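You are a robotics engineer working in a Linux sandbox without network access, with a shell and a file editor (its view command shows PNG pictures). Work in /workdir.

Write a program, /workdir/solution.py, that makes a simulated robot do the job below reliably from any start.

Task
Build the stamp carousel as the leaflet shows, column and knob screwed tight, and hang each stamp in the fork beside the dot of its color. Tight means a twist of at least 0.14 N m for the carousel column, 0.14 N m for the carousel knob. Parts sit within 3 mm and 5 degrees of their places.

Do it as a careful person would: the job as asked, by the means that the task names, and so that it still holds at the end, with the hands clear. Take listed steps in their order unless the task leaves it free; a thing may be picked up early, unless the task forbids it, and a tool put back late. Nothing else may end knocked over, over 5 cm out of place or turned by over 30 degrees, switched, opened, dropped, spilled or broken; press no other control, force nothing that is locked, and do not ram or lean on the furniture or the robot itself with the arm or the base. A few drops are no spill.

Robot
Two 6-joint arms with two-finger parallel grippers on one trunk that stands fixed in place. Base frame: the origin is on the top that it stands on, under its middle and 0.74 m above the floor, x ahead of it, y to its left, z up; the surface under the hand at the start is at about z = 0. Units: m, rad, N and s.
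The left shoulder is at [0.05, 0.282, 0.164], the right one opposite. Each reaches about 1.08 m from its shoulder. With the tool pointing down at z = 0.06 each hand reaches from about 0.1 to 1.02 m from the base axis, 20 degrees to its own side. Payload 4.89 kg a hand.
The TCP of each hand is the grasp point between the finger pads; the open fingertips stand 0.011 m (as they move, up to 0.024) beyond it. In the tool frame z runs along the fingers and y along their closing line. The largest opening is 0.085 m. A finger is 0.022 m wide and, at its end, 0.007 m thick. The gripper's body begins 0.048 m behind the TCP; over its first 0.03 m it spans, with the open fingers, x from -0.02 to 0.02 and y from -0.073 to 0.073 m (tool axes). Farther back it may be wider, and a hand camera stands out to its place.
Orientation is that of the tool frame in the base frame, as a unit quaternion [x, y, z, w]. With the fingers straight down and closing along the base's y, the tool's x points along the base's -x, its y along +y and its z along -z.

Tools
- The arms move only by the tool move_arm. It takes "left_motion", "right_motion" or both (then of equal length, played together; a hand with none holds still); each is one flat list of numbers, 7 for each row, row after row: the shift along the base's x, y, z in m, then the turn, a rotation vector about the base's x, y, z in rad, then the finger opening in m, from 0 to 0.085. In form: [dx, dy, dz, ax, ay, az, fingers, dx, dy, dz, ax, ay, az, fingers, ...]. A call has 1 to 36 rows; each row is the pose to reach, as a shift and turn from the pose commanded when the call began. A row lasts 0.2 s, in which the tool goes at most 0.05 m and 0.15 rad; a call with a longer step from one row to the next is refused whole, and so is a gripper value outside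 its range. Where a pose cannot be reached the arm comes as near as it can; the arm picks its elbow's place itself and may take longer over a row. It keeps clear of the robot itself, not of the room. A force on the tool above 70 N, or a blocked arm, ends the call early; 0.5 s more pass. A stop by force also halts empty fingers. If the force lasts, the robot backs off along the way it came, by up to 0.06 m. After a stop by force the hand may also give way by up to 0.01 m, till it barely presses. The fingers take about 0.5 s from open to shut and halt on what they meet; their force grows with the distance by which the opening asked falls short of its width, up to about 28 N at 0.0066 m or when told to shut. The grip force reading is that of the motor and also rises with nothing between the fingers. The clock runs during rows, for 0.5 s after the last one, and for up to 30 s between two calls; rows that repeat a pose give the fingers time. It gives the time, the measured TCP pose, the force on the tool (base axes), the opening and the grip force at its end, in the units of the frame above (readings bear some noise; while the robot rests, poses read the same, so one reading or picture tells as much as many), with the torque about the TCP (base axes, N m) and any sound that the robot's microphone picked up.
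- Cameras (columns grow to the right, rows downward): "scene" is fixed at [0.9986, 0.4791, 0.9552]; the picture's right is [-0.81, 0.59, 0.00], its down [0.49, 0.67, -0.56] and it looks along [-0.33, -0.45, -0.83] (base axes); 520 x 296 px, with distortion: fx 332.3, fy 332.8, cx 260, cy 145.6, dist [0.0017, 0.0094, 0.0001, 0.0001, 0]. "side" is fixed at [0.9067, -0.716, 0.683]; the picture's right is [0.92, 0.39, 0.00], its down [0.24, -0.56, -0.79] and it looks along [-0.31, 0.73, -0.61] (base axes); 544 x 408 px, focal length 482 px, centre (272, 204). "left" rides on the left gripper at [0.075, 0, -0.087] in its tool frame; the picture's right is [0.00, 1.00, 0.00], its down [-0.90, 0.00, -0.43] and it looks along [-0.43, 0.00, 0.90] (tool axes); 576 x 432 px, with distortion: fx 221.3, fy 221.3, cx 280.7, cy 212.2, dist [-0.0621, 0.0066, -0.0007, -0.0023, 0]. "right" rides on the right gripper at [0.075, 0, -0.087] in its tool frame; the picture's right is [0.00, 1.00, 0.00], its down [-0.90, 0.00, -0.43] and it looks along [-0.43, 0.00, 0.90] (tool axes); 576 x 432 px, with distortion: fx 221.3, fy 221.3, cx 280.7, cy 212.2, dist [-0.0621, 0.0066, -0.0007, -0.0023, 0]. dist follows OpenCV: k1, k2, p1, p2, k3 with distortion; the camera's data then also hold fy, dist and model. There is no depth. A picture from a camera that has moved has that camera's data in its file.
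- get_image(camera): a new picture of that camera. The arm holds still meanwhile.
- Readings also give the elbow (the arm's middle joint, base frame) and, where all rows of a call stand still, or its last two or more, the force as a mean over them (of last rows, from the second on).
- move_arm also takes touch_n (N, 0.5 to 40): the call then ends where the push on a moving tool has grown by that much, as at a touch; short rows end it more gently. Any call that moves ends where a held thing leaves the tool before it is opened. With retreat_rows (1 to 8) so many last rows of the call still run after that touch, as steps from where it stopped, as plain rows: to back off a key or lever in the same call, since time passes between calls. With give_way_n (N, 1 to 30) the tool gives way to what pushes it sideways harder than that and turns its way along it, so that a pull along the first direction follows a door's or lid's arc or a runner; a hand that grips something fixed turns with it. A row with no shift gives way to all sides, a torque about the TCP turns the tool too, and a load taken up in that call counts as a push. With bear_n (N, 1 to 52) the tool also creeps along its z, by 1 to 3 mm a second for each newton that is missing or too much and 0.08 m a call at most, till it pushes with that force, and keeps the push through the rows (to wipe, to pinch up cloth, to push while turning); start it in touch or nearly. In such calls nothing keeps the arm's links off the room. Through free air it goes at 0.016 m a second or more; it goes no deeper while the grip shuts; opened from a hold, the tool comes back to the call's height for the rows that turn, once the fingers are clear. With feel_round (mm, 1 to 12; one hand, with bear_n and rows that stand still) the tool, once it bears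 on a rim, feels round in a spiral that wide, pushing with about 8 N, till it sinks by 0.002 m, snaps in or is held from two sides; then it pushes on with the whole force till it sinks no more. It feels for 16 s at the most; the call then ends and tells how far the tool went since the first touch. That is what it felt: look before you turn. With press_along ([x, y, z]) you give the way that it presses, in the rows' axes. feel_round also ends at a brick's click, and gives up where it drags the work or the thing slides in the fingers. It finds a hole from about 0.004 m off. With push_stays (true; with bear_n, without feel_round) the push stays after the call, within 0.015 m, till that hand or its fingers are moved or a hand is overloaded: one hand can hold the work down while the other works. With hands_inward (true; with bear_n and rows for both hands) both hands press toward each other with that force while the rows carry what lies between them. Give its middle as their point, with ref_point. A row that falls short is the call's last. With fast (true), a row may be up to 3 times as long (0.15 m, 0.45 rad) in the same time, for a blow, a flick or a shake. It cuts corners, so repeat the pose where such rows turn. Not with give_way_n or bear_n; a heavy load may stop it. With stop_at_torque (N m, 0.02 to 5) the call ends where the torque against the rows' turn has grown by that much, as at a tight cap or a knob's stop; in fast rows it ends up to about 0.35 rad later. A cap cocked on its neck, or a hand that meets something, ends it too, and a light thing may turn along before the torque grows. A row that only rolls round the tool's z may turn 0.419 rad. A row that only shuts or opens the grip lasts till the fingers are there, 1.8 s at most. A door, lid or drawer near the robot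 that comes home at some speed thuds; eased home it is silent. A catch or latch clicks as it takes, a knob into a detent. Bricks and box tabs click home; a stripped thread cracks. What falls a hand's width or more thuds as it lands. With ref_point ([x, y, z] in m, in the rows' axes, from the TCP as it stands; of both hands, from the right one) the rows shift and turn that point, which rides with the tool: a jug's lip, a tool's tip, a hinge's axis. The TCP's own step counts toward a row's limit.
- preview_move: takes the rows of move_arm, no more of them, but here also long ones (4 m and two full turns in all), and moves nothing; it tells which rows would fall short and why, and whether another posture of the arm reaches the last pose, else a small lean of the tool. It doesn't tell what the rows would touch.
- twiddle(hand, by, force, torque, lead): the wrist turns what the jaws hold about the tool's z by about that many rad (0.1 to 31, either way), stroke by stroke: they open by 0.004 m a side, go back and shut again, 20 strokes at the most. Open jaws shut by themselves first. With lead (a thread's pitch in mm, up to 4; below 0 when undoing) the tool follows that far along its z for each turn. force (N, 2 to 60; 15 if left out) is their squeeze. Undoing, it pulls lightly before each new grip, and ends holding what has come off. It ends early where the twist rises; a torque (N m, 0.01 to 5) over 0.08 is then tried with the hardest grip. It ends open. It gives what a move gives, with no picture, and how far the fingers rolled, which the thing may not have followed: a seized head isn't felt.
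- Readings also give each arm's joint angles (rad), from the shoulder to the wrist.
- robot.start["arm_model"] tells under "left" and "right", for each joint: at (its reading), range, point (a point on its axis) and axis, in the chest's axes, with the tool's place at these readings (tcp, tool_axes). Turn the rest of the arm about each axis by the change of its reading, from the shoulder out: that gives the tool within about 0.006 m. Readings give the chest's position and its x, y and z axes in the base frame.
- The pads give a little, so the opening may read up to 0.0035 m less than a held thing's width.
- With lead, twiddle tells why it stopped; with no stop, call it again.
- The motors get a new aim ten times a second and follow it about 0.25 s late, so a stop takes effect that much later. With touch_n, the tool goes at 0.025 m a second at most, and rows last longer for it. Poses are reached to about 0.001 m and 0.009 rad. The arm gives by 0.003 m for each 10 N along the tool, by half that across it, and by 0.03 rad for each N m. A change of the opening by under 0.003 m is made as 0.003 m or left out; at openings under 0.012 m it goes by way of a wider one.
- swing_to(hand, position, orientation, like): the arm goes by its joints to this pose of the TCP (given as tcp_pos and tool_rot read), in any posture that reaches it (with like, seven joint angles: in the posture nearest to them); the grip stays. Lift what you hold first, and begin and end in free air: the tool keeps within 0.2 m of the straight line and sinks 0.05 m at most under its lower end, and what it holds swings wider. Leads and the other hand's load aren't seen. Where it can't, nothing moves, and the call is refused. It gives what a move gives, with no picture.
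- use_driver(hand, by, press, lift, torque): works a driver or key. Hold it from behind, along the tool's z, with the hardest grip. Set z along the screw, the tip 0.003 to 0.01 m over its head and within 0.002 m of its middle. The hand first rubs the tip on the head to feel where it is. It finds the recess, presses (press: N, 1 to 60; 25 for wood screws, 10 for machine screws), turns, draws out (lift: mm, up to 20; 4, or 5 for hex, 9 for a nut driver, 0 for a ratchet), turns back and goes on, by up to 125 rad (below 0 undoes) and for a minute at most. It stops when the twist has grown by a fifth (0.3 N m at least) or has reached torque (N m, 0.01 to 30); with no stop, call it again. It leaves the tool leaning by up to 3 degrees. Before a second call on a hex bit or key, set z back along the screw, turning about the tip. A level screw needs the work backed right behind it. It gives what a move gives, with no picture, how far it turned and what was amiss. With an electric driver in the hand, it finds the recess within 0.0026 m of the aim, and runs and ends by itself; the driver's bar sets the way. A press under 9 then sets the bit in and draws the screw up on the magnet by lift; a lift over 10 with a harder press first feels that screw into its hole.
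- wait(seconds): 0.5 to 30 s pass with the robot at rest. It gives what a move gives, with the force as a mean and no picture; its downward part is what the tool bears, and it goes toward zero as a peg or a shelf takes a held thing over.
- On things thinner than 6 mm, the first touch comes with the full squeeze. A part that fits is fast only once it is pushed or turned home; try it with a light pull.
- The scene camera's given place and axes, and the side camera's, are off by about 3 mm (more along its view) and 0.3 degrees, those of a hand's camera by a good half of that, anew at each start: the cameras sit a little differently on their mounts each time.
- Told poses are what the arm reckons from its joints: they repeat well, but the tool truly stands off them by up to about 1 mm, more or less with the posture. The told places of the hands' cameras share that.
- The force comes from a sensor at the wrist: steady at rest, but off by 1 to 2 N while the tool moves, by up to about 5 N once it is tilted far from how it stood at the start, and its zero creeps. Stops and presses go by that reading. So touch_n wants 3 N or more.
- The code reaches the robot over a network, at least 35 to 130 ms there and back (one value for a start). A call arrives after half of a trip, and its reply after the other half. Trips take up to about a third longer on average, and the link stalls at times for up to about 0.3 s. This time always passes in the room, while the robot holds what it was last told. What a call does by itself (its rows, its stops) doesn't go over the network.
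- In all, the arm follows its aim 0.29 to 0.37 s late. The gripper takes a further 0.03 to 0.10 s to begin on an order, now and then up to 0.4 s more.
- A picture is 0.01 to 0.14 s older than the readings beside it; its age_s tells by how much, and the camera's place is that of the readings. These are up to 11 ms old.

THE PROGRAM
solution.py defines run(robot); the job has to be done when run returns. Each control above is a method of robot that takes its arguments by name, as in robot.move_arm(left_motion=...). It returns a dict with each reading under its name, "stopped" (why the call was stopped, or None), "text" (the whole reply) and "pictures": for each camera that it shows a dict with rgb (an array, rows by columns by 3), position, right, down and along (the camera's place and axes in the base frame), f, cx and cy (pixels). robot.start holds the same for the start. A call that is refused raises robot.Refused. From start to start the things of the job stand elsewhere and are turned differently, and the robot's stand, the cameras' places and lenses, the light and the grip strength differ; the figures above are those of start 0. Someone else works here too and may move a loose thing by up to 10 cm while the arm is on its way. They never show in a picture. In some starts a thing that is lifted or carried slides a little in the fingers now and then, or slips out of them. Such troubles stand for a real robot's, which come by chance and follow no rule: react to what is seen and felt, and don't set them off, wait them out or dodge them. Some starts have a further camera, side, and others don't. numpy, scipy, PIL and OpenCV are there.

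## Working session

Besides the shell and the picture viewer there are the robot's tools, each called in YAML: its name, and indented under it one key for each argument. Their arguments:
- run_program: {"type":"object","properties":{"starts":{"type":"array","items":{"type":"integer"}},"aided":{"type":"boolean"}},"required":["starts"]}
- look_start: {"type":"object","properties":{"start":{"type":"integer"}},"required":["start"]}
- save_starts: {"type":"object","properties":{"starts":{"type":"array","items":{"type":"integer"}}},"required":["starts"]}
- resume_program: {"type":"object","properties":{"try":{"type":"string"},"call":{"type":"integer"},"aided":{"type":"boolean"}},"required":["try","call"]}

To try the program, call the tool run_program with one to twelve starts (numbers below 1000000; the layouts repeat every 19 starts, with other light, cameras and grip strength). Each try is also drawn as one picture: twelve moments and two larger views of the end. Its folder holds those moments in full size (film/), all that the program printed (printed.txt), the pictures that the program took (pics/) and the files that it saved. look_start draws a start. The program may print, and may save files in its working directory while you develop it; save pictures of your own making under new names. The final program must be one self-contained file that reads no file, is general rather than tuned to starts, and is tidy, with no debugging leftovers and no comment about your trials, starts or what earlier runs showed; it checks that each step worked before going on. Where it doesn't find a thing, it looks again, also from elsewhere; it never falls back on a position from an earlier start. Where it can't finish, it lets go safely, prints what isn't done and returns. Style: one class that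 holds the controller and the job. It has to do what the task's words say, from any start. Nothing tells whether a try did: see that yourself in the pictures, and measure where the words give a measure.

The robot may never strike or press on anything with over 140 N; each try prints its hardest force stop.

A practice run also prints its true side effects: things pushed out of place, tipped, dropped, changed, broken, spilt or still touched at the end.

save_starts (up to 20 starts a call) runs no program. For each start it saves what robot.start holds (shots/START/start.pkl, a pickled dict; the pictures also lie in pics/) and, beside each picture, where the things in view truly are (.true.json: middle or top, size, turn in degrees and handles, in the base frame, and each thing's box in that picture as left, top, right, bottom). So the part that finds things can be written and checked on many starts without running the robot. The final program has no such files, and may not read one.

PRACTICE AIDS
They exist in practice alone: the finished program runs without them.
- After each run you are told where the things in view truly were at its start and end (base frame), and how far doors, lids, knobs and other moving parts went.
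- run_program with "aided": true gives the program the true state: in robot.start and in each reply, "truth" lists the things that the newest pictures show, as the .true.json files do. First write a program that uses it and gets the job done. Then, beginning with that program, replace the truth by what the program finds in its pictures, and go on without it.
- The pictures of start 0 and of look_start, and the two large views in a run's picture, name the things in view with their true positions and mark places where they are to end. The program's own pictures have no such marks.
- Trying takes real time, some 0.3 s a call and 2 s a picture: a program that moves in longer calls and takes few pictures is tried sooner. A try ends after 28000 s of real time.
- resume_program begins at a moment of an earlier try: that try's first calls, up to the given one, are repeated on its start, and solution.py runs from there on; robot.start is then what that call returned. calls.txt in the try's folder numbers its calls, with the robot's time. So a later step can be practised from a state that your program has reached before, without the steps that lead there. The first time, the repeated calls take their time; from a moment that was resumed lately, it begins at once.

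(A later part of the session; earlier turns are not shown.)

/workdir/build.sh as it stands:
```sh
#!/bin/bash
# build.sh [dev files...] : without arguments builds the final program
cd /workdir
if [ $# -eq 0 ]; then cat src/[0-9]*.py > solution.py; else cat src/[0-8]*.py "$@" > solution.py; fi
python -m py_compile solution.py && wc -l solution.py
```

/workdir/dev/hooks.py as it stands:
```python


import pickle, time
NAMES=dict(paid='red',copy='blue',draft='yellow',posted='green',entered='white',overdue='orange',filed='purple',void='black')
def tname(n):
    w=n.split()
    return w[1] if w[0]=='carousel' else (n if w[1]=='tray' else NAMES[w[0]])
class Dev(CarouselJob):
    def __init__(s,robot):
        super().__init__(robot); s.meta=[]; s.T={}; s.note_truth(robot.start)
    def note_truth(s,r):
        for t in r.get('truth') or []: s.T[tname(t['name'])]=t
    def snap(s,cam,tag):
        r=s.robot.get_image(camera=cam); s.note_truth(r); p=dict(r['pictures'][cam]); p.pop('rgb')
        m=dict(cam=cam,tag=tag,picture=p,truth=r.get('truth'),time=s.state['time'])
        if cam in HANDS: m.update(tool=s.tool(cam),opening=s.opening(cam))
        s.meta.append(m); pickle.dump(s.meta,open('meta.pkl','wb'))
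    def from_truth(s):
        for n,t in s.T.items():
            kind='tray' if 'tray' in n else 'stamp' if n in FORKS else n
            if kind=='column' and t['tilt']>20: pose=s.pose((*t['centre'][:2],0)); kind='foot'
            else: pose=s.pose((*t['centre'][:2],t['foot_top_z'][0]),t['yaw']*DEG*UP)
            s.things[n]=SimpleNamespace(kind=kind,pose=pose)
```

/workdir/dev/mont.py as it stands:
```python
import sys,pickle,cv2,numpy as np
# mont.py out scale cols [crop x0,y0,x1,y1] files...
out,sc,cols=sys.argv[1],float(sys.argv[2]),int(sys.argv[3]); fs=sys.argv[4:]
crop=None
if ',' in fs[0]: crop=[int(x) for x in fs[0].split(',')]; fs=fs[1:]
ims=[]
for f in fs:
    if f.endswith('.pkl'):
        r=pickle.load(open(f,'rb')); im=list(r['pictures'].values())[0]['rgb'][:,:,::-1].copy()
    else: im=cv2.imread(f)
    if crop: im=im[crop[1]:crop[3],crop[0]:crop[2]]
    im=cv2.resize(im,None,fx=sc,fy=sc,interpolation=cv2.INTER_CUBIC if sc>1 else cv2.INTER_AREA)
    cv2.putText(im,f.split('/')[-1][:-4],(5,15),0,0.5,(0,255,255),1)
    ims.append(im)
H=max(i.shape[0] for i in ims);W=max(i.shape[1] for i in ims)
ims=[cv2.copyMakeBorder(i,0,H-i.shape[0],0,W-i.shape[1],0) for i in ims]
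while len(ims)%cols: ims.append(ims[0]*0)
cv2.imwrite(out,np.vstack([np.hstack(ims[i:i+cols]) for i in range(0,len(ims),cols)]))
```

run_program:
  starts: [38,39,40,41,44,47,48,50,51,52,54,56]
  aided: true

```text
start 38: the program ran to its end; ended at 319 s after 175 calls; force stops 0; side effects: none; picture: runs/014_start38/film.png
truly, at the start (base frame, m): carousel foot middle [0.512, 0.052, 0.016], turned 146.0 degrees; carousel wheel middle [0.496, -0.25, 0.012], turned 109.0 degrees; paid stamp middle [0.57, 0.32, 0.038], turned -28.0 degrees; copy stamp middle [0.63, -0.321, 0.038], turned 77.0 degrees; draft stamp middle [0.632, 0.391, 0.038], turned 131.0 degrees; posted stamp middle [0.632, -0.176, 0.038], turned 104.0 degrees; entered stamp middle [0.568, 0.223, 0.038], turned 86.0 degrees; overdue stamp middle [0.648, 0.226, 0.038], turned 102.0 degrees; filed stamp middle [0.585, 0.463, 0.034], turned -16.0 degrees; void stamp middle [0.645, 0.3, 0.038], turned 94.0 degrees; carousel column middle [0.456, 0.303, 0.014], turned -145.0 degrees; carousel knob middle [0.46, 0.382, 0.014], turned 87.0 degrees; wheel tray middle [0.531, -0.25, 0.006], turned 89.0 degrees; stamp tray middle [0.55, 0.297, 0.007], turned 92.0 degrees
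truly, at the end (base frame, m): carousel foot middle [0.512, 0.052, 0.016], turned 146.0 degrees; carousel wheel middle [0.496, -0.25, 0.012], turned 109.0 degrees; paid stamp middle [0.57, 0.32, 0.038], turned -28.0 degrees; copy stamp middle [0.63, -0.321, 0.038], turned 77.0 degrees; draft stamp middle [0.632, 0.391, 0.038], turned 131.0 degrees; posted stamp middle [0.632, -0.176, 0.038], turned 104.0 degrees; entered stamp middle [0.568, 0.223, 0.038], turned 86.0 degrees; overdue stamp middle [0.648, 0.226, 0.038], turned 102.0 degrees; filed stamp middle [0.585, 0.463, 0.034], turned -16.0 degrees; void stamp middle [0.645, 0.3, 0.038], turned 94.0 degrees; carousel column middle [0.456, 0.303, 0.014], turned -145.0 degrees; carousel knob middle [0.46, 0.382, 0.014], turned 87.0 degrees; wheel tray middle [0.531, -0.25, 0.006], turned 89.0 degrees; stamp tray middle [0.55, 0.297, 0.007], turned 92.0 degrees
['black', 'blue', 'column', 'foot', 'green', 'knob', 'orange', 'purple', 'red', 'stamp tray', 'wheel', 'wheel tray', 'white', 'yellow']
time 319.4

start 39: the program ran to its end; ended at 319 s after 177 calls; force stops 0; side effects: none; picture: runs/014_start39/film.png
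truly, at the start (base frame, m): carousel foot middle [0.469, 0.036, 0.016], turned 50.0 degrees; carousel wheel middle [0.517, -0.206, 0.012], turned 111.0 degrees; paid stamp middle [0.56, 0.303, 0.038], turned 100.0 degrees; copy stamp middle [0.653, -0.275, 0.038], turned 79.0 degrees; draft stamp middle [0.636, 0.382, 0.038], turned 97.0 degrees; posted stamp middle [0.652, -0.13, 0.038], turned 106.0 degrees; entered stamp middle [0.564, 0.229, 0.038], turned 87.0 degrees; overdue stamp middle [0.644, 0.232, 0.038], turned 103.0 degrees; filed stamp middle [0.588, 0.382, 0.038], turned 122.0 degrees; void stamp middle [0.624, 0.3, 0.038], turned -76.0 degrees; carousel column middle [0.456, 0.273, 0.014], turned -71.0 degrees; carousel knob middle [0.501, 0.366, 0.014], turned -65.0 degrees; stamp tray middle [0.545, 0.303, 0.007], turned 93.0 degrees; wheel tray middle [0.552, -0.206, 0.006], turned 91.0 degrees; carousel leaflet middle [0.21, -0.036, 0.133], turned 102.0 degrees
truly, at the end (base frame, m): carousel foot middle [0.469, 0.036, 0.016], turned 50.0 degrees; carousel wheel middle [0.517, -0.206, 0.012], turned 111.0 degrees; paid stamp middle [0.56, 0.303, 0.038], turned 100.0 degrees; copy stamp middle [0.653, -0.275, 0.038], turned 79.0 degrees; draft stamp middle [0.636, 0.382, 0.038], turned 97.0 degrees; posted stamp middle [0.652, -0.13, 0.038], turned 106.0 degrees; entered stamp middle [0.564, 0.229, 0.038], turned 87.0 degrees; overdue stamp middle [0.644, 0.232, 0.038], turned 103.0 degrees; filed stamp middle [0.588, 0.382, 0.038], turned 122.0 degrees; void stamp middle [0.624, 0.3, 0.038], turned -76.0 degrees; carousel column middle [0.456, 0.273, 0.014], turned -71.0 degrees; carousel knob middle [0.501, 0.366, 0.014], turned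 -65.0 degrees; wheel tray middle [0.552, -0.206, 0.006], turned 91.0 degrees; stamp tray middle [0.545, 0.303, 0.007], turned 93.0 degrees
['black', 'blue', 'column', 'foot', 'green', 'knob', 'leaflet', 'orange', 'purple', 'red', 'stamp tray', 'wheel', 'wheel tray', 'white', 'yellow']
skip right [ 0.68 -0.28  0.14  2.95  0.    0.  ] [-0.001 -1.    -0.001  0.003 -1.     0.003]
time 318.6

start 40: the program ran to its end; ended at 318 s after 176 calls; force stops 0; side effects: none; picture: runs/014_start40/film.png
truly, at the start (base frame, m): carousel foot middle [0.478, 0.022, 0.016], turned 19.0 degrees; carousel wheel middle [0.439, -0.246, 0.012], turned 122.0 degrees; paid stamp middle [0.515, 0.255, 0.038], turned 101.0 degrees; copy stamp middle [0.586, -0.288, 0.038], turned 90.0 degrees; draft stamp middle [0.59, 0.423, 0.034], turned 8.0 degrees; posted stamp middle [0.557, -0.146, 0.038], turned 117.0 degrees; entered stamp middle [0.52, 0.18, 0.038], turned 88.0 degrees; overdue stamp middle [0.599, 0.186, 0.038], turned 104.0 degrees; filed stamp middle [0.47, 0.287, 0.038], turned -89.0 degrees; void stamp middle [0.594, 0.261, 0.038], turned 96.0 degrees; carousel column middle [0.425, 0.249, 0.052], turned 94.0 degrees; carousel knob middle [0.427, 0.347, 0.014], turned -144.0 degrees; stamp tray middle [0.5, 0.254, 0.007], turned 94.0 degrees; wheel tray middle [0.474, -0.239, 0.006], turned 102.0 degrees
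truly, at the end (base frame, m): carousel foot middle [0.478, 0.022, 0.016], turned 19.0 degrees; carousel wheel middle [0.44, -0.246, 0.012], turned 121.0 degrees; paid stamp middle [0.515, 0.255, 0.038], turned 101.0 degrees; copy stamp middle [0.586, -0.288, 0.038], turned 89.0 degrees; draft stamp middle [0.59, 0.423, 0.034], turned 8.0 degrees; posted stamp middle [0.558, -0.146, 0.038], turned 116.0 degrees; entered stamp middle [0.52, 0.18, 0.038], turned 88.0 degrees; overdue stamp middle [0.599, 0.186, 0.038], turned 104.0 degrees; filed stamp middle [0.47, 0.287, 0.038], turned -89.0 degrees; void stamp middle [0.594, 0.261, 0.038], turned 96.0 degrees; carousel column middle [0.425, 0.249, 0.052], turned 94.0 degrees; carousel knob middle [0.427, 0.347, 0.014], turned -144.0 degrees; wheel tray middle [0.474, -0.239, 0.006], turned 101.0 degrees; carousel leaflet middle [0.206, -0.033, 0.133], turned 93.0 degrees; stamp tray middle [0.5, 0.254, 0.007], turned 94.0 degrees
['black', 'blue', 'column', 'foot', 'green', 'knob', 'orange', 'purple', 'red', 'stamp tray', 'wheel', 'wheel tray', 'white', 'yellow']
time 318.0

start 41: the program crashed; ended at 17 s after 13 calls; force stops 0; side effects: none; picture: runs/014_start41/film.png
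truly, at the start (base frame, m): carousel foot middle [0.519, 0.061, 0.016], turned -179.0 degrees; carousel wheel middle [0.514, -0.21, 0.012], turned 114.0 degrees; paid stamp middle [0.565, 0.3, 0.038], turned 97.0 degrees; copy stamp middle [0.654, -0.27, 0.038], turned 82.0 degrees; draft stamp middle [0.643, 0.348, 0.038], turned -18.0 degrees; posted stamp middle [0.644, -0.126, 0.038], turned 109.0 degrees; entered stamp middle [0.565, 0.225, 0.038], turned 84.0 degrees; overdue stamp middle [0.645, 0.225, 0.038], turned 100.0 degrees; filed stamp middle [0.477, 0.468, 0.034], turned 115.0 degrees; void stamp middle [0.621, 0.292, 0.038], turned -17.0 degrees; carousel column middle [0.452, 0.318, 0.017], turned -171.0 degrees; carousel knob middle [0.498, 0.376, 0.014], turned -135.0 degrees; stamp tray middle [0.55, 0.3, 0.007], turned 90.0 degrees; wheel tray middle [0.549, -0.207, 0.006], turned 94.0 degrees; carousel leaflet middle [0.192, 0.058, 0.133], turned 85.0 degrees
truly, at the end (base frame, m): carousel foot middle [0.519, 0.061, 0.016], turned -179.0 degrees; carousel wheel middle [0.514, -0.21, 0.012], turned 114.0 degrees; paid stamp middle [0.565, 0.3, 0.038], turned 97.0 degrees; copy stamp middle [0.654, -0.27, 0.038], turned 82.0 degrees; draft stamp middle [0.643, 0.348, 0.038], turned -18.0 degrees; posted stamp middle [0.644, -0.126, 0.038], turned 109.0 degrees; entered stamp middle [0.565, 0.225, 0.038], turned 84.0 degrees; overdue stamp middle [0.645, 0.225, 0.038], turned 100.0 degrees; filed stamp middle [0.477, 0.468, 0.034], turned 115.0 degrees; void stamp middle [0.621, 0.292, 0.038], turned -17.0 degrees; carousel column middle [0.452, 0.318, 0.017], turned -171.0 degrees; carousel knob middle [0.498, 0.376, 0.014], turned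 -135.0 degrees; stamp tray middle [0.55, 0.3, 0.007], turned 90.0 degrees; wheel tray middle [0.549, -0.207, 0.006], turned 94.0 degrees
38, 0.3779]
left_tool_rot: [0.0, 1.0, 0.0, -0.003]
left_ft_force: [-0.5, 0.1, -0.2]
left_mean force: [-0.71, 0.18, 0.05]
left_moment: [-0.01, -0.08, 0.01]
left_op
fail left the left hand has no free way time: 17.0
left_tcp_pos: [0.5637, 0.3438, 0.3779]
left_tool_rot: [0.0, 1.0, 0.0, -0.003]
left_ft_force: [-0.5, 0.1, -0.2]
left_mean force: [-0.71, 0.18, 0.05]
left_moment: [-0.01, -0.08, 0.01]
left_op
skip left [ 0.45  0.35  0.14 -1.41  0.    0.  ] [-0.032 -0.031 -0.031 -0.032 -0.031 -0.031]
skip left [0.46 0.29 0.14 1.73 0.   0.  ] [-0.008 -0.009 -0.008 -0.008 -0.009 -0.008]
skip left [ 0.48  0.4   0.14 -0.79  0.    0.  ] [-0.049 -0.046 -0.05  -0.049 -0.046 -0.05 ]
skip left [0.52 0.35 0.14 2.36 0.   0.  ] [-0.03  -0.033 -0.029 -0.03  -0.033 -0.029]
skip left [0.54 0.3  0.14 0.12 0.   0.  ] [-0.013 -0.012 -0.015 -0.01  -0.008 -0.013]
skip left [ 0.59  0.3   0.14 -3.02  0.    0.  ] [-1.    -0.027 -0.024 -1.    -0.024 -0.021]
skip left [0.63 0.32 0.14 1.26 0.   0.  ] [-0.034 -0.036 -0.034 -0.032 -0.033 -0.031]
skip left [ 0.65  0.38  0.14 -1.88  0.    0.  ] [-0.042 -0.041 -0.042 -0.041 -0.041 -0.041]
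skip left [ 0.54  0.23  0.14 -0.1   0.    0.  ] [ 0.001  0.003 -0.001  0.005  0.006  0.002]
skip left [0.59 0.22 0.14 3.04 0.   0.  ] [-1.    -0.012 -0.008 -1.    -0.009 -0.005]
skip left [0.45 0.46 0.14 0.44 0.   0.  ] [-0.051 -0.055 -0.047 -0.051 -0.055 -0.047]
skip left [ 0.5   0.48  0.14 -2.71  0.    0.  ] [-1.    -0.048 -0.054 -1.    -0.048 -0.054]
skip left [0.62 0.22 0.14 0.17 0.   0.  ] [-0.014 -0.013 -0.015 -0.011 -0.01  -0.013]
skip left [ 0.67  0.23  0.14 -2.97  0.    0.  ] [-0.027 -0.028 -1.    -0.024 -0.025 -1.   ]
skip left [0.61 0.26 0.14 1.27 0.   0.  ] [-0.021 -0.022 -0.02  -0.018 -0.02  -0.017]
skip left [ 0.63  0.32  0.14 -1.87  0.    0.  ] [-0.034 -0.033 -0.035 -0.031 -0.03  -0.032]
Traceback (most recent call last):
  File "solution.py", line 597, in run
    park(HANDS[h=='left'])
    ~~~~^^^^^^^^^^^^^^^^^^
  File "solution.py", line 594, in park
    j.travel(h,G[np.argmax(np.minimum(c,.02)-.001*np.arange(5))],.085)
    ~~~~~~~~^^^^^^^^^^^^^^^^^^^^^^^^^^^^^^^^^^^^^^^^^^^^^^^^^^^^^^^^^^
  File "solution.py", line 533, in travel
    raise RuntimeError(f"the {hand} hand has no free way")
RuntimeError: the left hand has no free way

start 44: the program ran to its end; ended at 339 s after 177 calls; force stops 0; side effects: none; picture: runs/014_start44/film.png
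truly, at the start (base frame, m): carousel foot middle [0.502, 0.06, 0.016], turned -119.0 degrees; carousel wheel middle [0.503, -0.237, 0.012], turned 131.0 degrees; paid stamp middle [0.545, 0.288, 0.038], turned 117.0 degrees; copy stamp middle [0.654, -0.255, 0.038], turned 99.0 degrees; draft stamp middle [0.645, 0.375, 0.038], turned 94.0 degrees; posted stamp middle [0.603, -0.119, 0.038], turned 126.0 degrees; entered stamp middle [0.565, 0.225, 0.038], turned 84.0 degrees; overdue stamp middle [0.645, 0.225, 0.038], turned 100.0 degrees; filed stamp middle [0.534, 0.466, 0.034], turned 96.0 degrees; void stamp middle [0.649, 0.288, 0.038], turned -95.0 degrees; carousel column middle [0.487, 0.294, 0.014], turned 105.0 degrees; carousel knob middle [0.455, 0.402, 0.014], turned 159.0 degrees; stamp tray middle [0.55, 0.3, 0.007], turned 90.0 degrees; wheel tray middle [0.536, -0.225, 0.006], turned 111.0 degrees
truly, at the end (base frame, m): carousel foot middle [0.502, 0.06, 0.016], turned -119.0 degrees; carousel wheel middle [0.503, -0.237, 0.012], turned 131.0 degrees; paid stamp middle [0.545, 0.288, 0.038], turned 117.0 degrees; copy stamp middle [0.654, -0.255, 0.038], turned 99.0 degrees; draft stamp middle [0.645, 0.375, 0.038], turned 94.0 degrees; posted stamp middle [0.603, -0.119, 0.038], turned 126.0 degrees; entered stamp middle [0.565, 0.225, 0.038], turned 84.0 degrees; overdue stamp middle [0.645, 0.225, 0.038], turned 100.0 degrees; filed stamp middle [0.534, 0.466, 0.034], turned 96.0 degrees; void stamp middle [0.649, 0.288, 0.038], turned -95.0 degrees; carousel column middle [0.487, 0.294, 0.014], turned 105.0 degrees; carousel knob middle [0.455, 0.402, 0.014], turned 159.0 degrees; wheel tray middle [0.536, -0.225, 0.006], turned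 111.0 degrees; stamp tray middle [0.55, 0.3, 0.007], turned 90.0 degrees; carousel leaflet middle [0.234, 0.086, 0.133], turned 90.0 degrees
['black', 'blue', 'column', 'foot', 'green', 'knob', 'orange', 'purple', 'red', 'stamp tray', 'wheel', 'wheel tray', 'white', 'yellow']
time 338.7

start 47: the program ran to its end; ended at 226 s after 122 calls; force stops 0; side effects: none; picture: runs/014_start47/film.png
truly, at the start (base frame, m): carousel foot middle [0.458, -0.011, 0.016], turned -137.0 degrees; carousel wheel middle [0.491, -0.268, 0.012], turned 109.0 degrees; paid stamp middle [0.506, 0.236, 0.038], turned 97.0 degrees; copy stamp middle [0.624, -0.341, 0.038], turned 77.0 degrees; draft stamp middle [0.543, 0.401, 0.034], turned 163.0 degrees; posted stamp middle [0.628, -0.196, 0.038], turned 104.0 degrees; entered stamp middle [0.506, 0.161, 0.038], turned 84.0 degrees; overdue stamp middle [0.586, 0.161, 0.038], turned 100.0 degrees; filed stamp middle [0.506, 0.311, 0.038], turned 81.0 degrees; void stamp middle [0.574, 0.264, 0.038], turned -24.0 degrees; carousel column middle [0.427, 0.29, 0.014], turned 172.0 degrees; carousel knob middle [0.404, 0.401, 0.01], turned 149.0 degrees; wheel tray middle [0.526, -0.269, 0.006], turned 89.0 degrees; stamp tray middle [0.491, 0.236, 0.007], turned 90.0 degrees; carousel leaflet middle [0.204, 0.054, 0.133], turned 86.0 degrees
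truly, at the end (base frame, m): carousel foot middle [0.458, -0.011, 0.016], turned -137.0 degrees; carousel wheel middle [0.491, -0.268, 0.012], turned 109.0 degrees; paid stamp middle [0.506, 0.236, 0.038], turned 97.0 degrees; copy stamp middle [0.624, -0.341, 0.038], turned 77.0 degrees; draft stamp middle [0.543, 0.401, 0.034], turned 163.0 degrees; posted stamp middle [0.628, -0.196, 0.038], turned 104.0 degrees; entered stamp middle [0.506, 0.161, 0.038], turned 84.0 degrees; overdue stamp middle [0.586, 0.161, 0.038], turned 100.0 degrees; filed stamp middle [0.506, 0.311, 0.038], turned 81.0 degrees; void stamp middle [0.574, 0.264, 0.038], turned -24.0 degrees; carousel column middle [0.427, 0.29, 0.014], turned 172.0 degrees; carousel knob middle [0.404, 0.401, 0.01], turned 149.0 degrees; wheel tray middle [0.526, -0.269, 0.006], turned 89.0 degrees; stamp tray middle [0.491, 0.236, 0.007], turned 90.0 degrees
['black', 'blue', 'column', 'foot', 'green', 'knob', 'leaflet', 'orange', 'purple', 'red', 'stamp tray', 'wheel', 'wheel tray', 'white', 'yellow']
skip left [ 0.43  0.32  0.14 -1.71  0.    0.  ] [-0.012 -0.013 -0.011 -0.012 -0.013 -0.011]
skip left [0.42 0.26 0.14 1.43 0.   0.  ] [0.013 0.013 0.012 0.013 0.013 0.012]
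skip left [ 0.42  0.43  0.14 -2.11  0.    0.  ] [-0.055 -0.054 -0.054 -0.055 -0.054 -0.054]
skip left [0.39 0.38 0.14 1.03 0.   0.  ] [-0.041 -0.038 -0.045 -0.041 -0.038 -0.045]
skip left [ 0.54  0.24  0.14 -3.02  0.    0.  ] [ 0.008  0.006 -1.     0.011  0.01  -1.   ]
skip left [0.53 0.37 0.14 1.27 0.   0.  ] [-0.027 -0.026 -0.028 -0.027 -0.026 -0.028]
skip left [ 0.55  0.43  0.14 -1.87  0.    0.  ] [-0.043 -0.044 -0.041 -0.043 -0.044 -0.041]
skip left [ 0.48  0.32  0.14 -0.16  0.    0.  ] [-0.009 -0.006 -0.012 -0.009 -0.006 -0.012]
skip left [0.54 0.31 0.14 2.98 0.   0.  ] [-0.007 -1.    -0.004 -0.005 -1.    -0.002]
skip left [ 0.62  0.17  0.14 -2.97  0.    0.  ] [-0.003 -0.003 -1.     0.001  0.001 -1.   ]
skip left [0.56 0.24 0.14 1.15 0.   0.  ] [0.003 0.001 0.003 0.006 0.004 0.007]
skip left [ 0.59  0.29  0.14 -1.99  0.    0.  ] [-0.013 -0.012 -0.013 -0.01  -0.009 -0.01 ]
skip right [ 0.58  0.1   0.2  -0.79  0.    0.  ] [-0.099 -0.08  -0.086]
fail right the right hand has no free way time: 186.7
left_tcp_pos: [0.5999, 0.1007, 0.3295]
left_tool_rot: [0.002, 1.0, -0.002, -0.002]
left_ft_force: [-0.9, -0.6, -0.1]
left_mean force: [-0.68, -0.69, 0.02]
left_moment: [0.1, -0.16, 0.0]
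le
fail right the right hand has no free way time: 225.9
left_tcp_pos: [0.5999, 0.1007, 0.3295]
left_tool_rot: [0.002, 1.0, -0.002, -0.002]
left_ft_force: [-0.5, -0.7, 0.2]
left_mean force: [-0.62, -0.83, 0.06]
left_moment: [0.11, -0.09, -0.01]

fail right the right hand has no free way time: 225.9
left_tcp_pos: [0.5999, 0.1007, 0.3295]
left_tool_rot: [0.002, 1.0, -0.002, -0.002]
left_ft_force: [-0.5, -0.7, 0.2]
left_mean force: [-0.62, -0.83, 0.06]
left_moment: [0.11, -0.09, -0.01]

time 225.9

start 48: the program ran to its end; ended at 206 s after 114 calls; force stops 0; side effects: none; picture: runs/014_start48/film.png
truly, at the start (base frame, m): carousel foot middle [0.486, 0.052, 0.016], turned -92.0 degrees; carousel wheel middle [0.494, -0.249, 0.012], turned 109.0 degrees; paid stamp middle [0.575, 0.287, 0.038], turned 103.0 degrees; copy stamp middle [0.628, -0.321, 0.038], turned 77.0 degrees; draft stamp middle [0.604, 0.382, 0.038], turned 122.0 degrees; posted stamp middle [0.629, -0.176, 0.038], turned 104.0 degrees; entered stamp middle [0.584, 0.213, 0.038], turned 90.0 degrees; overdue stamp middle [0.663, 0.222, 0.038], turned 106.0 degrees; filed stamp middle [0.584, 0.461, 0.034], turned 71.0 degrees; void stamp middle [0.647, 0.285, 0.038], turned 89.0 degrees; carousel column middle [0.431, 0.306, 0.019], turned 57.0 degrees; carousel knob middle [0.486, 0.334, 0.014], turned 61.0 degrees; wheel tray middle [0.529, -0.25, 0.006], turned 89.0 degrees; stamp tray middle [0.56, 0.286, 0.007], turned 96.0 degrees; carousel leaflet middle [0.205, -0.028, 0.133], turned 80.0 degrees
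truly, at the end (base frame, m): carousel foot middle [0.486, 0.052, 0.016], turned -92.0 degrees; carousel wheel middle [0.494, -0.249, 0.012], turned 109.0 degrees; paid stamp middle [0.575, 0.287, 0.038], turned 103.0 degrees; copy stamp middle [0.628, -0.321, 0.038], turned 77.0 degrees; draft stamp middle [0.604, 0.382, 0.038], turned 122.0 degrees; posted stamp middle [0.629, -0.176, 0.038], turned 104.0 degrees; entered stamp middle [0.584, 0.213, 0.038], turned 90.0 degrees; overdue stamp middle [0.663, 0.222, 0.038], turned 106.0 degrees; filed stamp middle [0.584, 0.461, 0.034], turned 71.0 degrees; void stamp middle [0.647, 0.285, 0.038], turned 89.0 degrees; carousel column middle [0.431, 0.306, 0.019], turned 57.0 degrees; carousel knob middle [0.486, 0.334, 0.014], turned 61.0 degrees; stamp tray middle [0.56, 0.286, 0.007], turned 96.0 degrees; carousel leaflet middle [0.205, -0.028, 0.133], turned 80.0 degrees; wheel tray middle [0.529, -0.25, 0.006], turned 89.0 degrees
 -0.06  0.2   0.79  0.    0.  ] [-0.086 -0.054 -0.09 ]
fail left the left hand has no free way time: 77.0
left_tcp_pos: [0.4555, 0.0526, 0.1211]
left_tool_rot: [0.001, 0.966, -0.002, 0.259]
left_ft_force: [-0.2, 0.0, -0.9]
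left_mean force: [-0.12, 0.42, -0.55]
left_moment: [0.02, -0.1, -0.01]
l
skip right [ 0.51 -0.26  0.25 -2.36  0.    0.  ] [-0.011 -0.012 -0.01 ]
skip right [ 0.54 -0.26  0.25 -0.79  0.    0.  ] [-0.011 -0.011 -0.012]
skip right [ 0.54 -0.24  0.25  0.79  0.    0.  ] [-0.006 -0.005 -0.007]
skip right [ 0.51 -0.24  0.25  2.36  0.    0.  ] [-0.006 -0.006 -0.005]
fail right the right hand has no free way time: 206.1
left_tcp_pos: [0.4997, 0.4998, 0.3297]
left_tool_rot: [0.001, 1.0, 0.002, -0.003]
left_ft_force: [0.8, -0.2, 0.0]
left_mean force: [1.08, 0.01, 0.05]
left_moment: [0.05, 0.13, 0.0]
left_op
skip right [ 0.61  0.17  0.2  -0.79  0.    0.  ] [-0.021 -0.021 -0.021]
fail right the right hand has no free way time: 206.1
left_tcp_pos: [0.4997, 0.4998, 0.3297]
left_tool_rot: [0.001, 1.0, 0.002, -0.003]
left_ft_force: [0.8, -0.2, 0.0]
left_mean force: [1.08, 0.01, 0.05]
left_moment: [0.05, 0.13, 0.0]
left_op
fail right the right hand has no free way time: 206.1
left_tcp_pos: [0.4997, 0.4998, 0.3297]
left_tool_rot: [0.001, 1.0, 0.002, -0.003]
left_ft_force: [0.8, -0.2, 0.0]
left_mean force: [1.08, 0.01, 0.05]
left_moment: [0.05, 0.13, 0.0]
left_op
skip right [0.49 0.12 0.07 1.57 0.44 0.  ] [-0.013  0.002 -0.026]
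fail right the right hand has no free way time: 206.1
left_tcp_pos: [0.4997, 0.4998, 0.3297]
left_tool_rot: [0.001, 1.0, 0.002, -0.003]
left_ft_force: [0.8, -0.2, 0.0]
left_mean force: [1.08, 0.01, 0.05]
left_moment: [0.05, 0.13, 0.0]
left_op
fail right the right hand has no free way time: 206.1
left_tcp_pos: [0.4997, 0.4998, 0.3297]
left_tool_rot: [0.001, 1.0, 0.002, -0.003]
left_ft_force: [0.8, -0.2, 0.0]
left_mean force: [1.08, 0.01, 0.05]
left_moment: [0.05, 0.13, 0.0]
left_op
skip right [ 0.52 -0.24  0.14 -2.81  0.    0.  ] [-0.006 -0.005 -1.    -0.006 -0.005 -1.   ]
skip right [ 0.47 -0.26  0.14  0.33  0.    0.  ] [-0.009 -0.011 -0.008 -0.009 -0.011 -0.008]
skip right [ 0.6  -0.31  0.14 -0.23  0.    0.  ] [-0.016 -0.016 -0.015 -0.016 -0.016 -0.015]
skip right [ 0.66 -0.33  0.14  2.91  0.    0.  ] [-1.    -1.    -0.016 -1.    -1.    -0.016]
skip right [ 0.66 -0.17  0.14 -2.9   0.    0.  ] [-1.     0.003  0.002 -1.     0.004  0.002]
skip right [ 0.6  -0.18  0.14  0.24  0.    0.  ] [0.003 0.001 0.005 0.003 0.001 0.005]
time 206.1

start 50: the program ran to its end; ended at 336 s after 178 calls; force stops 0; side effects: none; picture: runs/014_start50/film.png
truly, at the start (base frame, m): carousel foot middle [0.49, 0.0, 0.016], turned -3.0 degrees; carousel wheel middle [0.474, -0.234, 0.012], turned 105.0 degrees; paid stamp middle [0.489, 0.236, 0.038], turned -62.0 degrees; copy stamp middle [0.603, -0.316, 0.038], turned 73.0 degrees; draft stamp middle [0.574, 0.411, 0.034], turned -133.0 degrees; posted stamp middle [0.615, -0.171, 0.038], turned 100.0 degrees; entered stamp middle [0.521, 0.164, 0.038], turned 86.0 degrees; overdue stamp middle [0.601, 0.167, 0.038], turned 102.0 degrees; filed stamp middle [0.504, 0.301, 0.038], turned -6.0 degrees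; void stamp middle [0.584, 0.27, 0.038], turned -151.0 degrees; carousel column middle [0.428, 0.263, 0.014], turned 54.0 degrees; carousel knob middle [0.472, 0.409, 0.01], turned -1.0 degrees; wheel tray middle [0.509, -0.237, 0.006], turned 85.0 degrees; stamp tray middle [0.504, 0.238, 0.007], turned 92.0 degrees
truly, at the end (base frame, m): carousel foot middle [0.49, 0.0, 0.016], turned -3.0 degrees; carousel wheel middle [0.474, -0.234, 0.012], turned 105.0 degrees; paid stamp middle [0.489, 0.236, 0.038], turned -62.0 degrees; copy stamp middle [0.603, -0.316, 0.038], turned 73.0 degrees; draft stamp middle [0.574, 0.411, 0.034], turned -133.0 degrees; posted stamp middle [0.615, -0.171, 0.038], turned 100.0 degrees; entered stamp middle [0.521, 0.164, 0.038], turned 86.0 degrees; overdue stamp middle [0.601, 0.167, 0.038], turned 102.0 degrees; filed stamp middle [0.504, 0.301, 0.038], turned -6.0 degrees; void stamp middle [0.584, 0.27, 0.038], turned -151.0 degrees; carousel column middle [0.428, 0.263, 0.014], turned 54.0 degrees; carousel knob middle [0.472, 0.409, 0.01], turned -1.0 degrees; wheel tray middle [0.509, -0.237, 0.006], turned 85.0 degrees; stamp tray middle [0.504, 0.238, 0.007], turned 92.0 degrees
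['black', 'blue', 'column', 'foot', 'green', 'knob', 'orange', 'purple', 'red', 'stamp tray', 'wheel', 'wheel tray', 'white', 'yellow']
time 336.1

start 51: the program crashed; ended at 13 s after 11 calls; force stops 0; side effects: none; picture: runs/014_start51/film.png
truly, at the start (base frame, m): carousel foot middle [0.374, -0.038, 0.016], turned 25.0 degrees; carousel wheel middle [0.567, -0.196, 0.012], turned 163.0 degrees; paid stamp middle [0.244, 0.204, 0.038], turned 121.0 degrees; copy stamp middle [0.704, -0.13, 0.038], turned 131.0 degrees; draft stamp middle [0.262, 0.297, 0.038], turned 139.0 degrees; posted stamp middle [0.587, -0.043, 0.038], turned 158.0 degrees; entered stamp middle [0.311, 0.134, 0.038], turned 129.0 degrees; overdue stamp middle [0.368, 0.191, 0.038], turned 145.0 degrees; filed stamp middle [0.13, 0.295, 0.034], turned 137.0 degrees; void stamp middle [0.315, 0.244, 0.038], turned 137.0 degrees; carousel column middle [0.176, 0.138, 0.014], turned -94.0 degrees; carousel knob middle [0.064, 0.218, 0.01], turned -93.0 degrees; wheel tray middle [0.588, -0.168, 0.006], turned 143.0 degrees; carousel leaflet middle [0.176, -0.235, 0.133], turned 145.0 degrees
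truly, at the end (base frame, m): carousel foot middle [0.374, -0.038, 0.016], turned 25.0 degrees; carousel wheel middle [0.567, -0.196, 0.012], turned 163.0 degrees; paid stamp middle [0.244, 0.204, 0.038], turned 121.0 degrees; copy stamp middle [0.704, -0.13, 0.038], turned 131.0 degrees; draft stamp middle [0.262, 0.297, 0.038], turned 139.0 degrees; posted stamp middle [0.587, -0.043, 0.038], turned 158.0 degrees; entered stamp middle [0.311, 0.134, 0.038], turned 129.0 degrees; overdue stamp middle [0.368, 0.191, 0.038], turned 145.0 degrees; filed stamp middle [0.13, 0.295, 0.034], turned 137.0 degrees; void stamp middle [0.315, 0.244, 0.038], turned 137.0 degrees; carousel column middle [0.176, 0.138, 0.014], turned -94.0 degrees; carousel knob middle [0.064, 0.218, 0.01], turned -93.0 degrees; wheel tray middle [0.588, -0.168, 0.006], turned 143.0 degrees; carousel leaflet middle [0.176, -0.235, 0.133], turned 145.0 degrees
['black', 'blue', 'column', 'foot', 'green', 'knob', 'leaflet', 'orange', 'purple', 'red', 'wheel', 'wheel tray', 'white', 'yellow']
Traceback (most recent call last):
  File "solution.py", line 597, in run
    park(HANDS[h=='left'])
    ~~~~^^^^^^^^^^^^^^^^^^
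  File "solution.py", line 594, in park
    j.travel(h,G[np.argmax(np.minimum(c,.02)-.001*np.arange(5))],.085)
    ~~~~~~~~^^^^^^^^^^^^^^^^^^^^^^^^^^^^^^^^^^^^^^^^^^^^^^^^^^^^^^^^^^
  File "solution.py", line 533, in travel
    raise RuntimeError(f"the {hand} hand has no free way")
RuntimeError: the right hand has no free way

start 52: the program crashed; ended at 16 s after 13 calls; force stops 0; side effects: none; picture: runs/014_start52/film.png
truly, at the start (base frame, m): carousel foot middle [0.486, 0.041, 0.016], turned -31.0 degrees; carousel wheel middle [0.515, -0.235, 0.012], turned 107.0 degrees; paid stamp middle [0.57, 0.36, 0.038], turned -68.0 degrees; copy stamp middle [0.646, -0.312, 0.038], turned 75.0 degrees; draft stamp middle [0.63, 0.393, 0.038], turned -88.0 degrees; posted stamp middle [0.654, -0.167, 0.038], turned 102.0 degrees; entered stamp middle [0.565, 0.225, 0.038], turned 84.0 degrees; overdue stamp middle [0.645, 0.225, 0.038], turned 100.0 degrees; filed stamp middle [0.591, 0.473, 0.034], turned 43.0 degrees; void stamp middle [0.645, 0.3, 0.038], turned 92.0 degrees; carousel column middle [0.508, 0.321, 0.014], turned -48.0 degrees; carousel knob middle [0.428, 0.456, 0.01], turned -130.0 degrees; stamp tray middle [0.55, 0.3, 0.007], turned 90.0 degrees; wheel tray middle [0.55, -0.236, 0.006], turned 87.0 degrees; carousel leaflet middle [0.233, 0.128, 0.133], turned 102.0 degrees
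truly, at the end (base frame, m): carousel foot middle [0.486, 0.041, 0.016], turned -31.0 degrees; carousel wheel middle [0.515, -0.235, 0.012], turned 107.0 degrees; paid stamp middle [0.57, 0.36, 0.038], turned -68.0 degrees; copy stamp middle [0.646, -0.312, 0.038], turned 75.0 degrees; draft stamp middle [0.63, 0.393, 0.038], turned -88.0 degrees; posted stamp middle [0.654, -0.167, 0.038], turned 102.0 degrees; entered stamp middle [0.565, 0.225, 0.038], turned 84.0 degrees; overdue stamp middle [0.645, 0.225, 0.038], turned 100.0 degrees; filed stamp middle [0.591, 0.473, 0.034], turned 43.0 degrees; void stamp middle [0.645, 0.3, 0.038], turned 92.0 degrees; carousel column middle [0.508, 0.321, 0.014], turned -48.0 degrees; carousel knob middle [0.428, 0.456, 0.01], turned -130.0 degrees; stamp tray middle [0.55, 0.3, 0.007], turned 90.0 degrees; carousel leaflet middle [0.233, 0.128, 0.133], turned 102.0 degrees; wheel tray middle [0.55, -0.236, 0.006], turned 87.0 degrees
33, 0.3772]
left_tool_rot: [0.001, 1.0, -0.001, -0.004]
left_ft_force: [0.0, 0.1, -0.2]
left_mean force: [-0.09, 0.1, -0.18]
left_moment: [-0.02, -0.01, 0.02]
lef
fail left the left hand has no free way time: 16.0
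left_tcp_pos: [0.4652, 0.3133, 0.3772]
left_tool_rot: [0.001, 1.0, -0.001, -0.004]
left_ft_force: [0.0, 0.1, -0.2]
left_mean force: [-0.09, 0.1, -0.18]
left_moment: [-0.02, -0.01, 0.02]
lef
skip left [0.49 0.3  0.14 0.73 0.   0.  ] [-0.027 -0.025 -0.029 -0.027 -0.025 -0.029]
skip left [ 0.53  0.34  0.14 -2.41  0.    0.  ] [-0.037 -0.038 -0.036 -0.037 -0.038 -0.035]
skip left [ 0.41  0.48  0.14 -0.7   0.    0.  ] [-0.056 -0.055 -0.053 -0.055 -0.057 -0.057]
skip left [0.45 0.44 0.14 2.44 0.   0.  ] [-0.055 -0.056 -0.056 -0.056 -0.053 -0.056]
skip left [0.54 0.35 0.14 0.38 0.   0.  ] [-0.041 -0.039 -0.042 -0.038 -0.036 -0.041]
skip left [ 0.6   0.37  0.14 -2.76  0.    0.  ] [-0.055 -0.056 -1.    -0.052 -0.053 -1.   ]
skip left [0.6  0.39 0.14 0.03 0.   0.  ] [-0.056 -0.055 -0.056 -0.057 -0.055 -0.056]
skip left [ 0.66  0.39  0.14 -3.11  0.    0.  ] [-1.    -1.    -0.054 -1.    -1.    -0.055]
skip left [ 0.54  0.23  0.14 -0.1   0.    0.  ] [-0.012 -0.011 -0.014 -0.009 -0.007 -0.011]
skip left [0.59 0.22 0.14 3.04 0.   0.  ] [-1.    -0.024 -0.021 -1.    -0.022 -0.018]
skip left [ 0.57  0.49  0.14 -0.82  0.    0.  ] [-0.053 -0.054 -0.053 -0.053 -0.054 -0.053]
skip left [0.61 0.45 0.14 2.32 0.   0.  ] [-0.062 -0.061 -0.061 -0.062 -0.061 -0.061]
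skip left [0.62 0.22 0.14 0.17 0.   0.  ] [-0.026 -0.025 -0.028 -0.024 -0.023 -0.025]
skip left [ 0.67  0.23  0.14 -2.97  0.    0.  ] [-0.039 -0.04  -1.    -0.037 -0.038 -1.   ]
skip left [0.62 0.3  0.14 0.03 0.   0.  ] [-0.042 -0.04  -0.044 -0.038 -0.037 -0.041]
skip left [ 0.67  0.3   0.14 -3.11  0.    0.  ] [-1.    -0.054 -0.051 -1.    -0.052 -0.048]
Traceback (most recent call last):
  File "solution.py", line 597, in run
    park(HANDS[h=='left'])
    ~~~~^^^^^^^^^^^^^^^^^^
  File "solution.py", line 594, in park
    j.travel(h,G[np.argmax(np.minimum(c,.02)-.001*np.arange(5))],.085)
    ~~~~~~~~^^^^^^^^^^^^^^^^^^^^^^^^^^^^^^^^^^^^^^^^^^^^^^^^^^^^^^^^^^
  File "solution.py", line 533, in travel
    raise RuntimeError(f"the {hand} hand has no free way")
RuntimeError: the left hand has no free way

start 54: the program crashed; ended at 17 s after 13 calls; force stops 0; side effects: none; picture: runs/014_start54/film.png
truly, at the start (base frame, m): carousel foot middle [0.508, 0.049, 0.016], turned -43.0 degrees; carousel wheel middle [0.522, -0.237, 0.012], turned 100.0 degrees; paid stamp middle [0.535, 0.336, 0.038], turned 168.0 degrees; copy stamp middle [0.642, -0.33, 0.038], turned 68.0 degrees; draft stamp middle [0.614, 0.4, 0.038], turned 17.0 degrees; posted stamp middle [0.668, -0.187, 0.038], turned 95.0 degrees; entered stamp middle [0.579, 0.254, 0.038], turned 95.0 degrees; overdue stamp middle [0.658, 0.27, 0.038], turned 111.0 degrees; filed stamp middle [0.531, 0.413, 0.038], turned -92.0 degrees; void stamp middle [0.643, 0.343, 0.038], turned 103.0 degrees; carousel column middle [0.444, 0.324, 0.017], turned -143.0 degrees; carousel knob middle [0.462, 0.384, 0.014], turned 101.0 degrees; stamp tray middle [0.55, 0.325, 0.007], turned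 101.0 degrees; wheel tray middle [0.556, -0.243, 0.006], turned 80.0 degrees; carousel leaflet middle [0.206, 0.114, 0.133], turned 89.0 degrees
truly, at the end (base frame, m): carousel foot middle [0.508, 0.049, 0.016], turned -43.0 degrees; carousel wheel middle [0.522, -0.237, 0.012], turned 100.0 degrees; paid stamp middle [0.535, 0.336, 0.038], turned 168.0 degrees; copy stamp middle [0.642, -0.33, 0.038], turned 68.0 degrees; draft stamp middle [0.614, 0.4, 0.038], turned 17.0 degrees; posted stamp middle [0.668, -0.187, 0.038], turned 95.0 degrees; entered stamp middle [0.579, 0.254, 0.038], turned 95.0 degrees; overdue stamp middle [0.658, 0.27, 0.038], turned 111.0 degrees; filed stamp middle [0.531, 0.413, 0.038], turned -92.0 degrees; void stamp middle [0.643, 0.343, 0.038], turned 103.0 degrees; carousel column middle [0.444, 0.324, 0.017], turned -143.0 degrees; carousel knob middle [0.462, 0.384, 0.014], turned 101.0 degrees; stamp tray middle [0.55, 0.325, 0.007], turned 101.0 degrees; wheel tray middle [0.556, -0.243, 0.006], turned 80.0 degrees; carousel leaflet middle [0.206, 0.114, 0.133], turned 89.0 degrees
4, 0.3775]
left_tool_rot: [-0.002, 1.0, -0.002, 0.0]
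left_ft_force: [-0.6, 0.0, -0.6]
left_mean force: [-0.69, -0.01, -0.46]
left_moment: [0.0, -0.09, 0.0]
left_o
fail left the left hand has no free way time: 17.2
left_tcp_pos: [0.4833, 0.284, 0.3775]
left_tool_rot: [-0.002, 1.0, -0.002, 0.0]
left_ft_force: [-0.6, 0.0, -0.6]
left_mean force: [-0.69, -0.01, -0.46]
left_moment: [0.0, -0.09, 0.0]
left_o
skip left [ 0.43  0.35  0.14 -0.93  0.    0.  ] [-0.035 -0.032 -0.036 -0.035 -0.032 -0.036]
skip left [0.46 0.3  0.14 2.22 0.   0.  ] [-0.013 -0.015 -0.011 -0.013 -0.015 -0.011]
skip left [0.43 0.38 0.14 0.19 0.   0.  ] [-0.047 -0.043 -0.051 -0.047 -0.043 -0.051]
skip left [ 0.49  0.39  0.14 -2.95  0.    0.  ] [-1.    -0.049 -0.042 -1.    -0.049 -0.042]
skip left [0.53 0.31 0.14 1.36 0.   0.  ] [-0.017 -0.018 -0.016 -0.014 -0.015 -0.016]
skip left [ 0.54  0.37  0.14 -1.78  0.    0.  ] [-0.034 -0.034 -0.034 -0.034 -0.034 -0.032]
skip left [ 0.61  0.43  0.14 -1.27  0.    0.  ] [-0.056 -0.056 -0.055 -0.055 -0.052 -0.056]
skip left [0.62 0.37 0.14 1.87 0.   0.  ] [-0.047 -0.049 -0.045 -0.044 -0.046 -0.042]
skip left [0.55 0.25 0.14 0.09 0.   0.  ] [-0.009 -0.007 -0.011 -0.005 -0.004 -0.007]
skip left [ 0.61  0.26  0.14 -3.05  0.    0.  ] [-1.    -0.023 -1.    -1.    -0.02  -1.   ]
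skip left [ 0.5   0.41  0.14 -0.03  0.    0.  ] [-0.053 -0.05  -0.056 -0.053 -0.05  -0.056]
skip left [0.56 0.41 0.14 3.11 0.   0.  ] [-0.048 -1.    -0.045 -0.047 -1.    -0.045]
skip left [0.63 0.26 0.14 0.37 0.   0.  ] [-0.025 -0.025 -0.027 -0.023 -0.022 -0.024]
skip left [ 0.69  0.28  0.14 -2.78  0.    0.  ] [-0.04  -0.041 -1.    -0.037 -0.038 -1.   ]
skip left [0.61 0.34 0.14 0.23 0.   0.  ] [-0.038 -0.037 -0.04  -0.035 -0.034 -0.037]
skip left [ 0.67  0.35  0.14 -2.91  0.    0.  ] [-1.    -0.052 -0.049 -1.    -0.049 -0.046]
Traceback (most recent call last):
  File "solution.py", line 597, in run
    park(HANDS[h=='left'])
    ~~~~^^^^^^^^^^^^^^^^^^
  File "solution.py", line 594, in park
    j.travel(h,G[np.argmax(np.minimum(c,.02)-.001*np.arange(5))],.085)
    ~~~~~~~~^^^^^^^^^^^^^^^^^^^^^^^^^^^^^^^^^^^^^^^^^^^^^^^^^^^^^^^^^^
  File "solution.py", line 533, in travel
    raise RuntimeError(f"the {hand} hand has no free way")
RuntimeError: the left hand has no free way

start 56: the program ran to its end; ended at 335 s after 178 calls; force stops 0; side effects: none; picture: runs/014_start56/film.png
truly, at the start (base frame, m): carousel foot middle [0.533, -0.033, 0.016], turned 30.0 degrees; carousel wheel middle [0.536, -0.342, 0.012], turned 108.0 degrees; paid stamp middle [0.53, 0.207, 0.038], turned -142.0 degrees; copy stamp middle [0.669, -0.417, 0.038], turned 76.0 degrees; draft stamp middle [0.571, 0.364, 0.034], turned -1.0 degrees; posted stamp middle [0.674, -0.272, 0.038], turned 103.0 degrees; entered stamp middle [0.565, 0.125, 0.038], turned 84.0 degrees; overdue stamp middle [0.645, 0.125, 0.038], turned 100.0 degrees; filed stamp middle [0.495, 0.291, 0.038], turned -152.0 degrees; void stamp middle [0.645, 0.2, 0.038], turned 92.0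 degrees; carousel column middle [0.449, 0.24, 0.014], turned 92.0 degrees; carousel knob middle [0.475, 0.349, 0.01], turned 43.0 degrees; stamp tray middle [0.55, 0.2, 0.007], turned 90.0 degrees; wheel tray middle [0.571, -0.344, 0.006], turned 88.0 degrees; carousel leaflet middle [0.233, 0.019, 0.133], turned 79.0 degrees
truly, at the end (base frame, m): carousel foot middle [0.533, -0.033, 0.016], turned 30.0 degrees; carousel wheel middle [0.536, -0.342, 0.012], turned 108.0 degrees; paid stamp middle [0.53, 0.207, 0.038], turned -142.0 degrees; copy stamp middle [0.669, -0.417, 0.038], turned 76.0 degrees; draft stamp middle [0.571, 0.364, 0.034], turned -1.0 degrees; posted stamp middle [0.674, -0.272, 0.038], turned 103.0 degrees; entered stamp middle [0.565, 0.125, 0.038], turned 84.0 degrees; overdue stamp middle [0.645, 0.125, 0.038], turned 100.0 degrees; filed stamp middle [0.495, 0.291, 0.038], turned -152.0 degrees; void stamp middle [0.645, 0.2, 0.038], turned 92.0 degrees; carousel column middle [0.449, 0.24, 0.014], turned 92.0 degrees; carousel knob middle [0.475, 0.349, 0.01], turned 43.0 degrees; wheel tray middle [0.571, -0.344, 0.006], turned 88.0 degrees; stamp tray middle [0.55, 0.2, 0.007], turned 90.0 degrees
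['black', 'blue', 'column', 'foot', 'green', 'knob', 'leaflet', 'orange', 'purple', 'red', 'stamp tray', 'wheel', 'wheel tray', 'white', 'yellow']
time 334.8
```

```bash
cd /workdir
ls runs/014_start52/pics runs/014_start52/film | head -40; python dev/mont.py /tmp/m.png 1.25 2 shots/14/pics/000_scene.png shots/14/pics/000_side.png shots/3/pics/000_scene.png shots/3/pics/000_side.png
```

```text
runs/014_start52/film:
00_0s.png
01_0s.png
02_0s.png
03_0s.png
04_0s.png
05_6s.png
06_6s.png
07_12s.png
08_12s.png
09_12s.png
10_16s.png
11_16s.png

runs/014_start52/pics:
000_left.json
000_left.png
000_right.json
000_right.png
000_scene.json
000_scene.png
000_side.json
000_side.png
001_scene.json
001_scene.png
003_left.json
003_left.png
005_left.json
005_left.png
009_right.json
009_right.png
011_right.json
011_right.png
```

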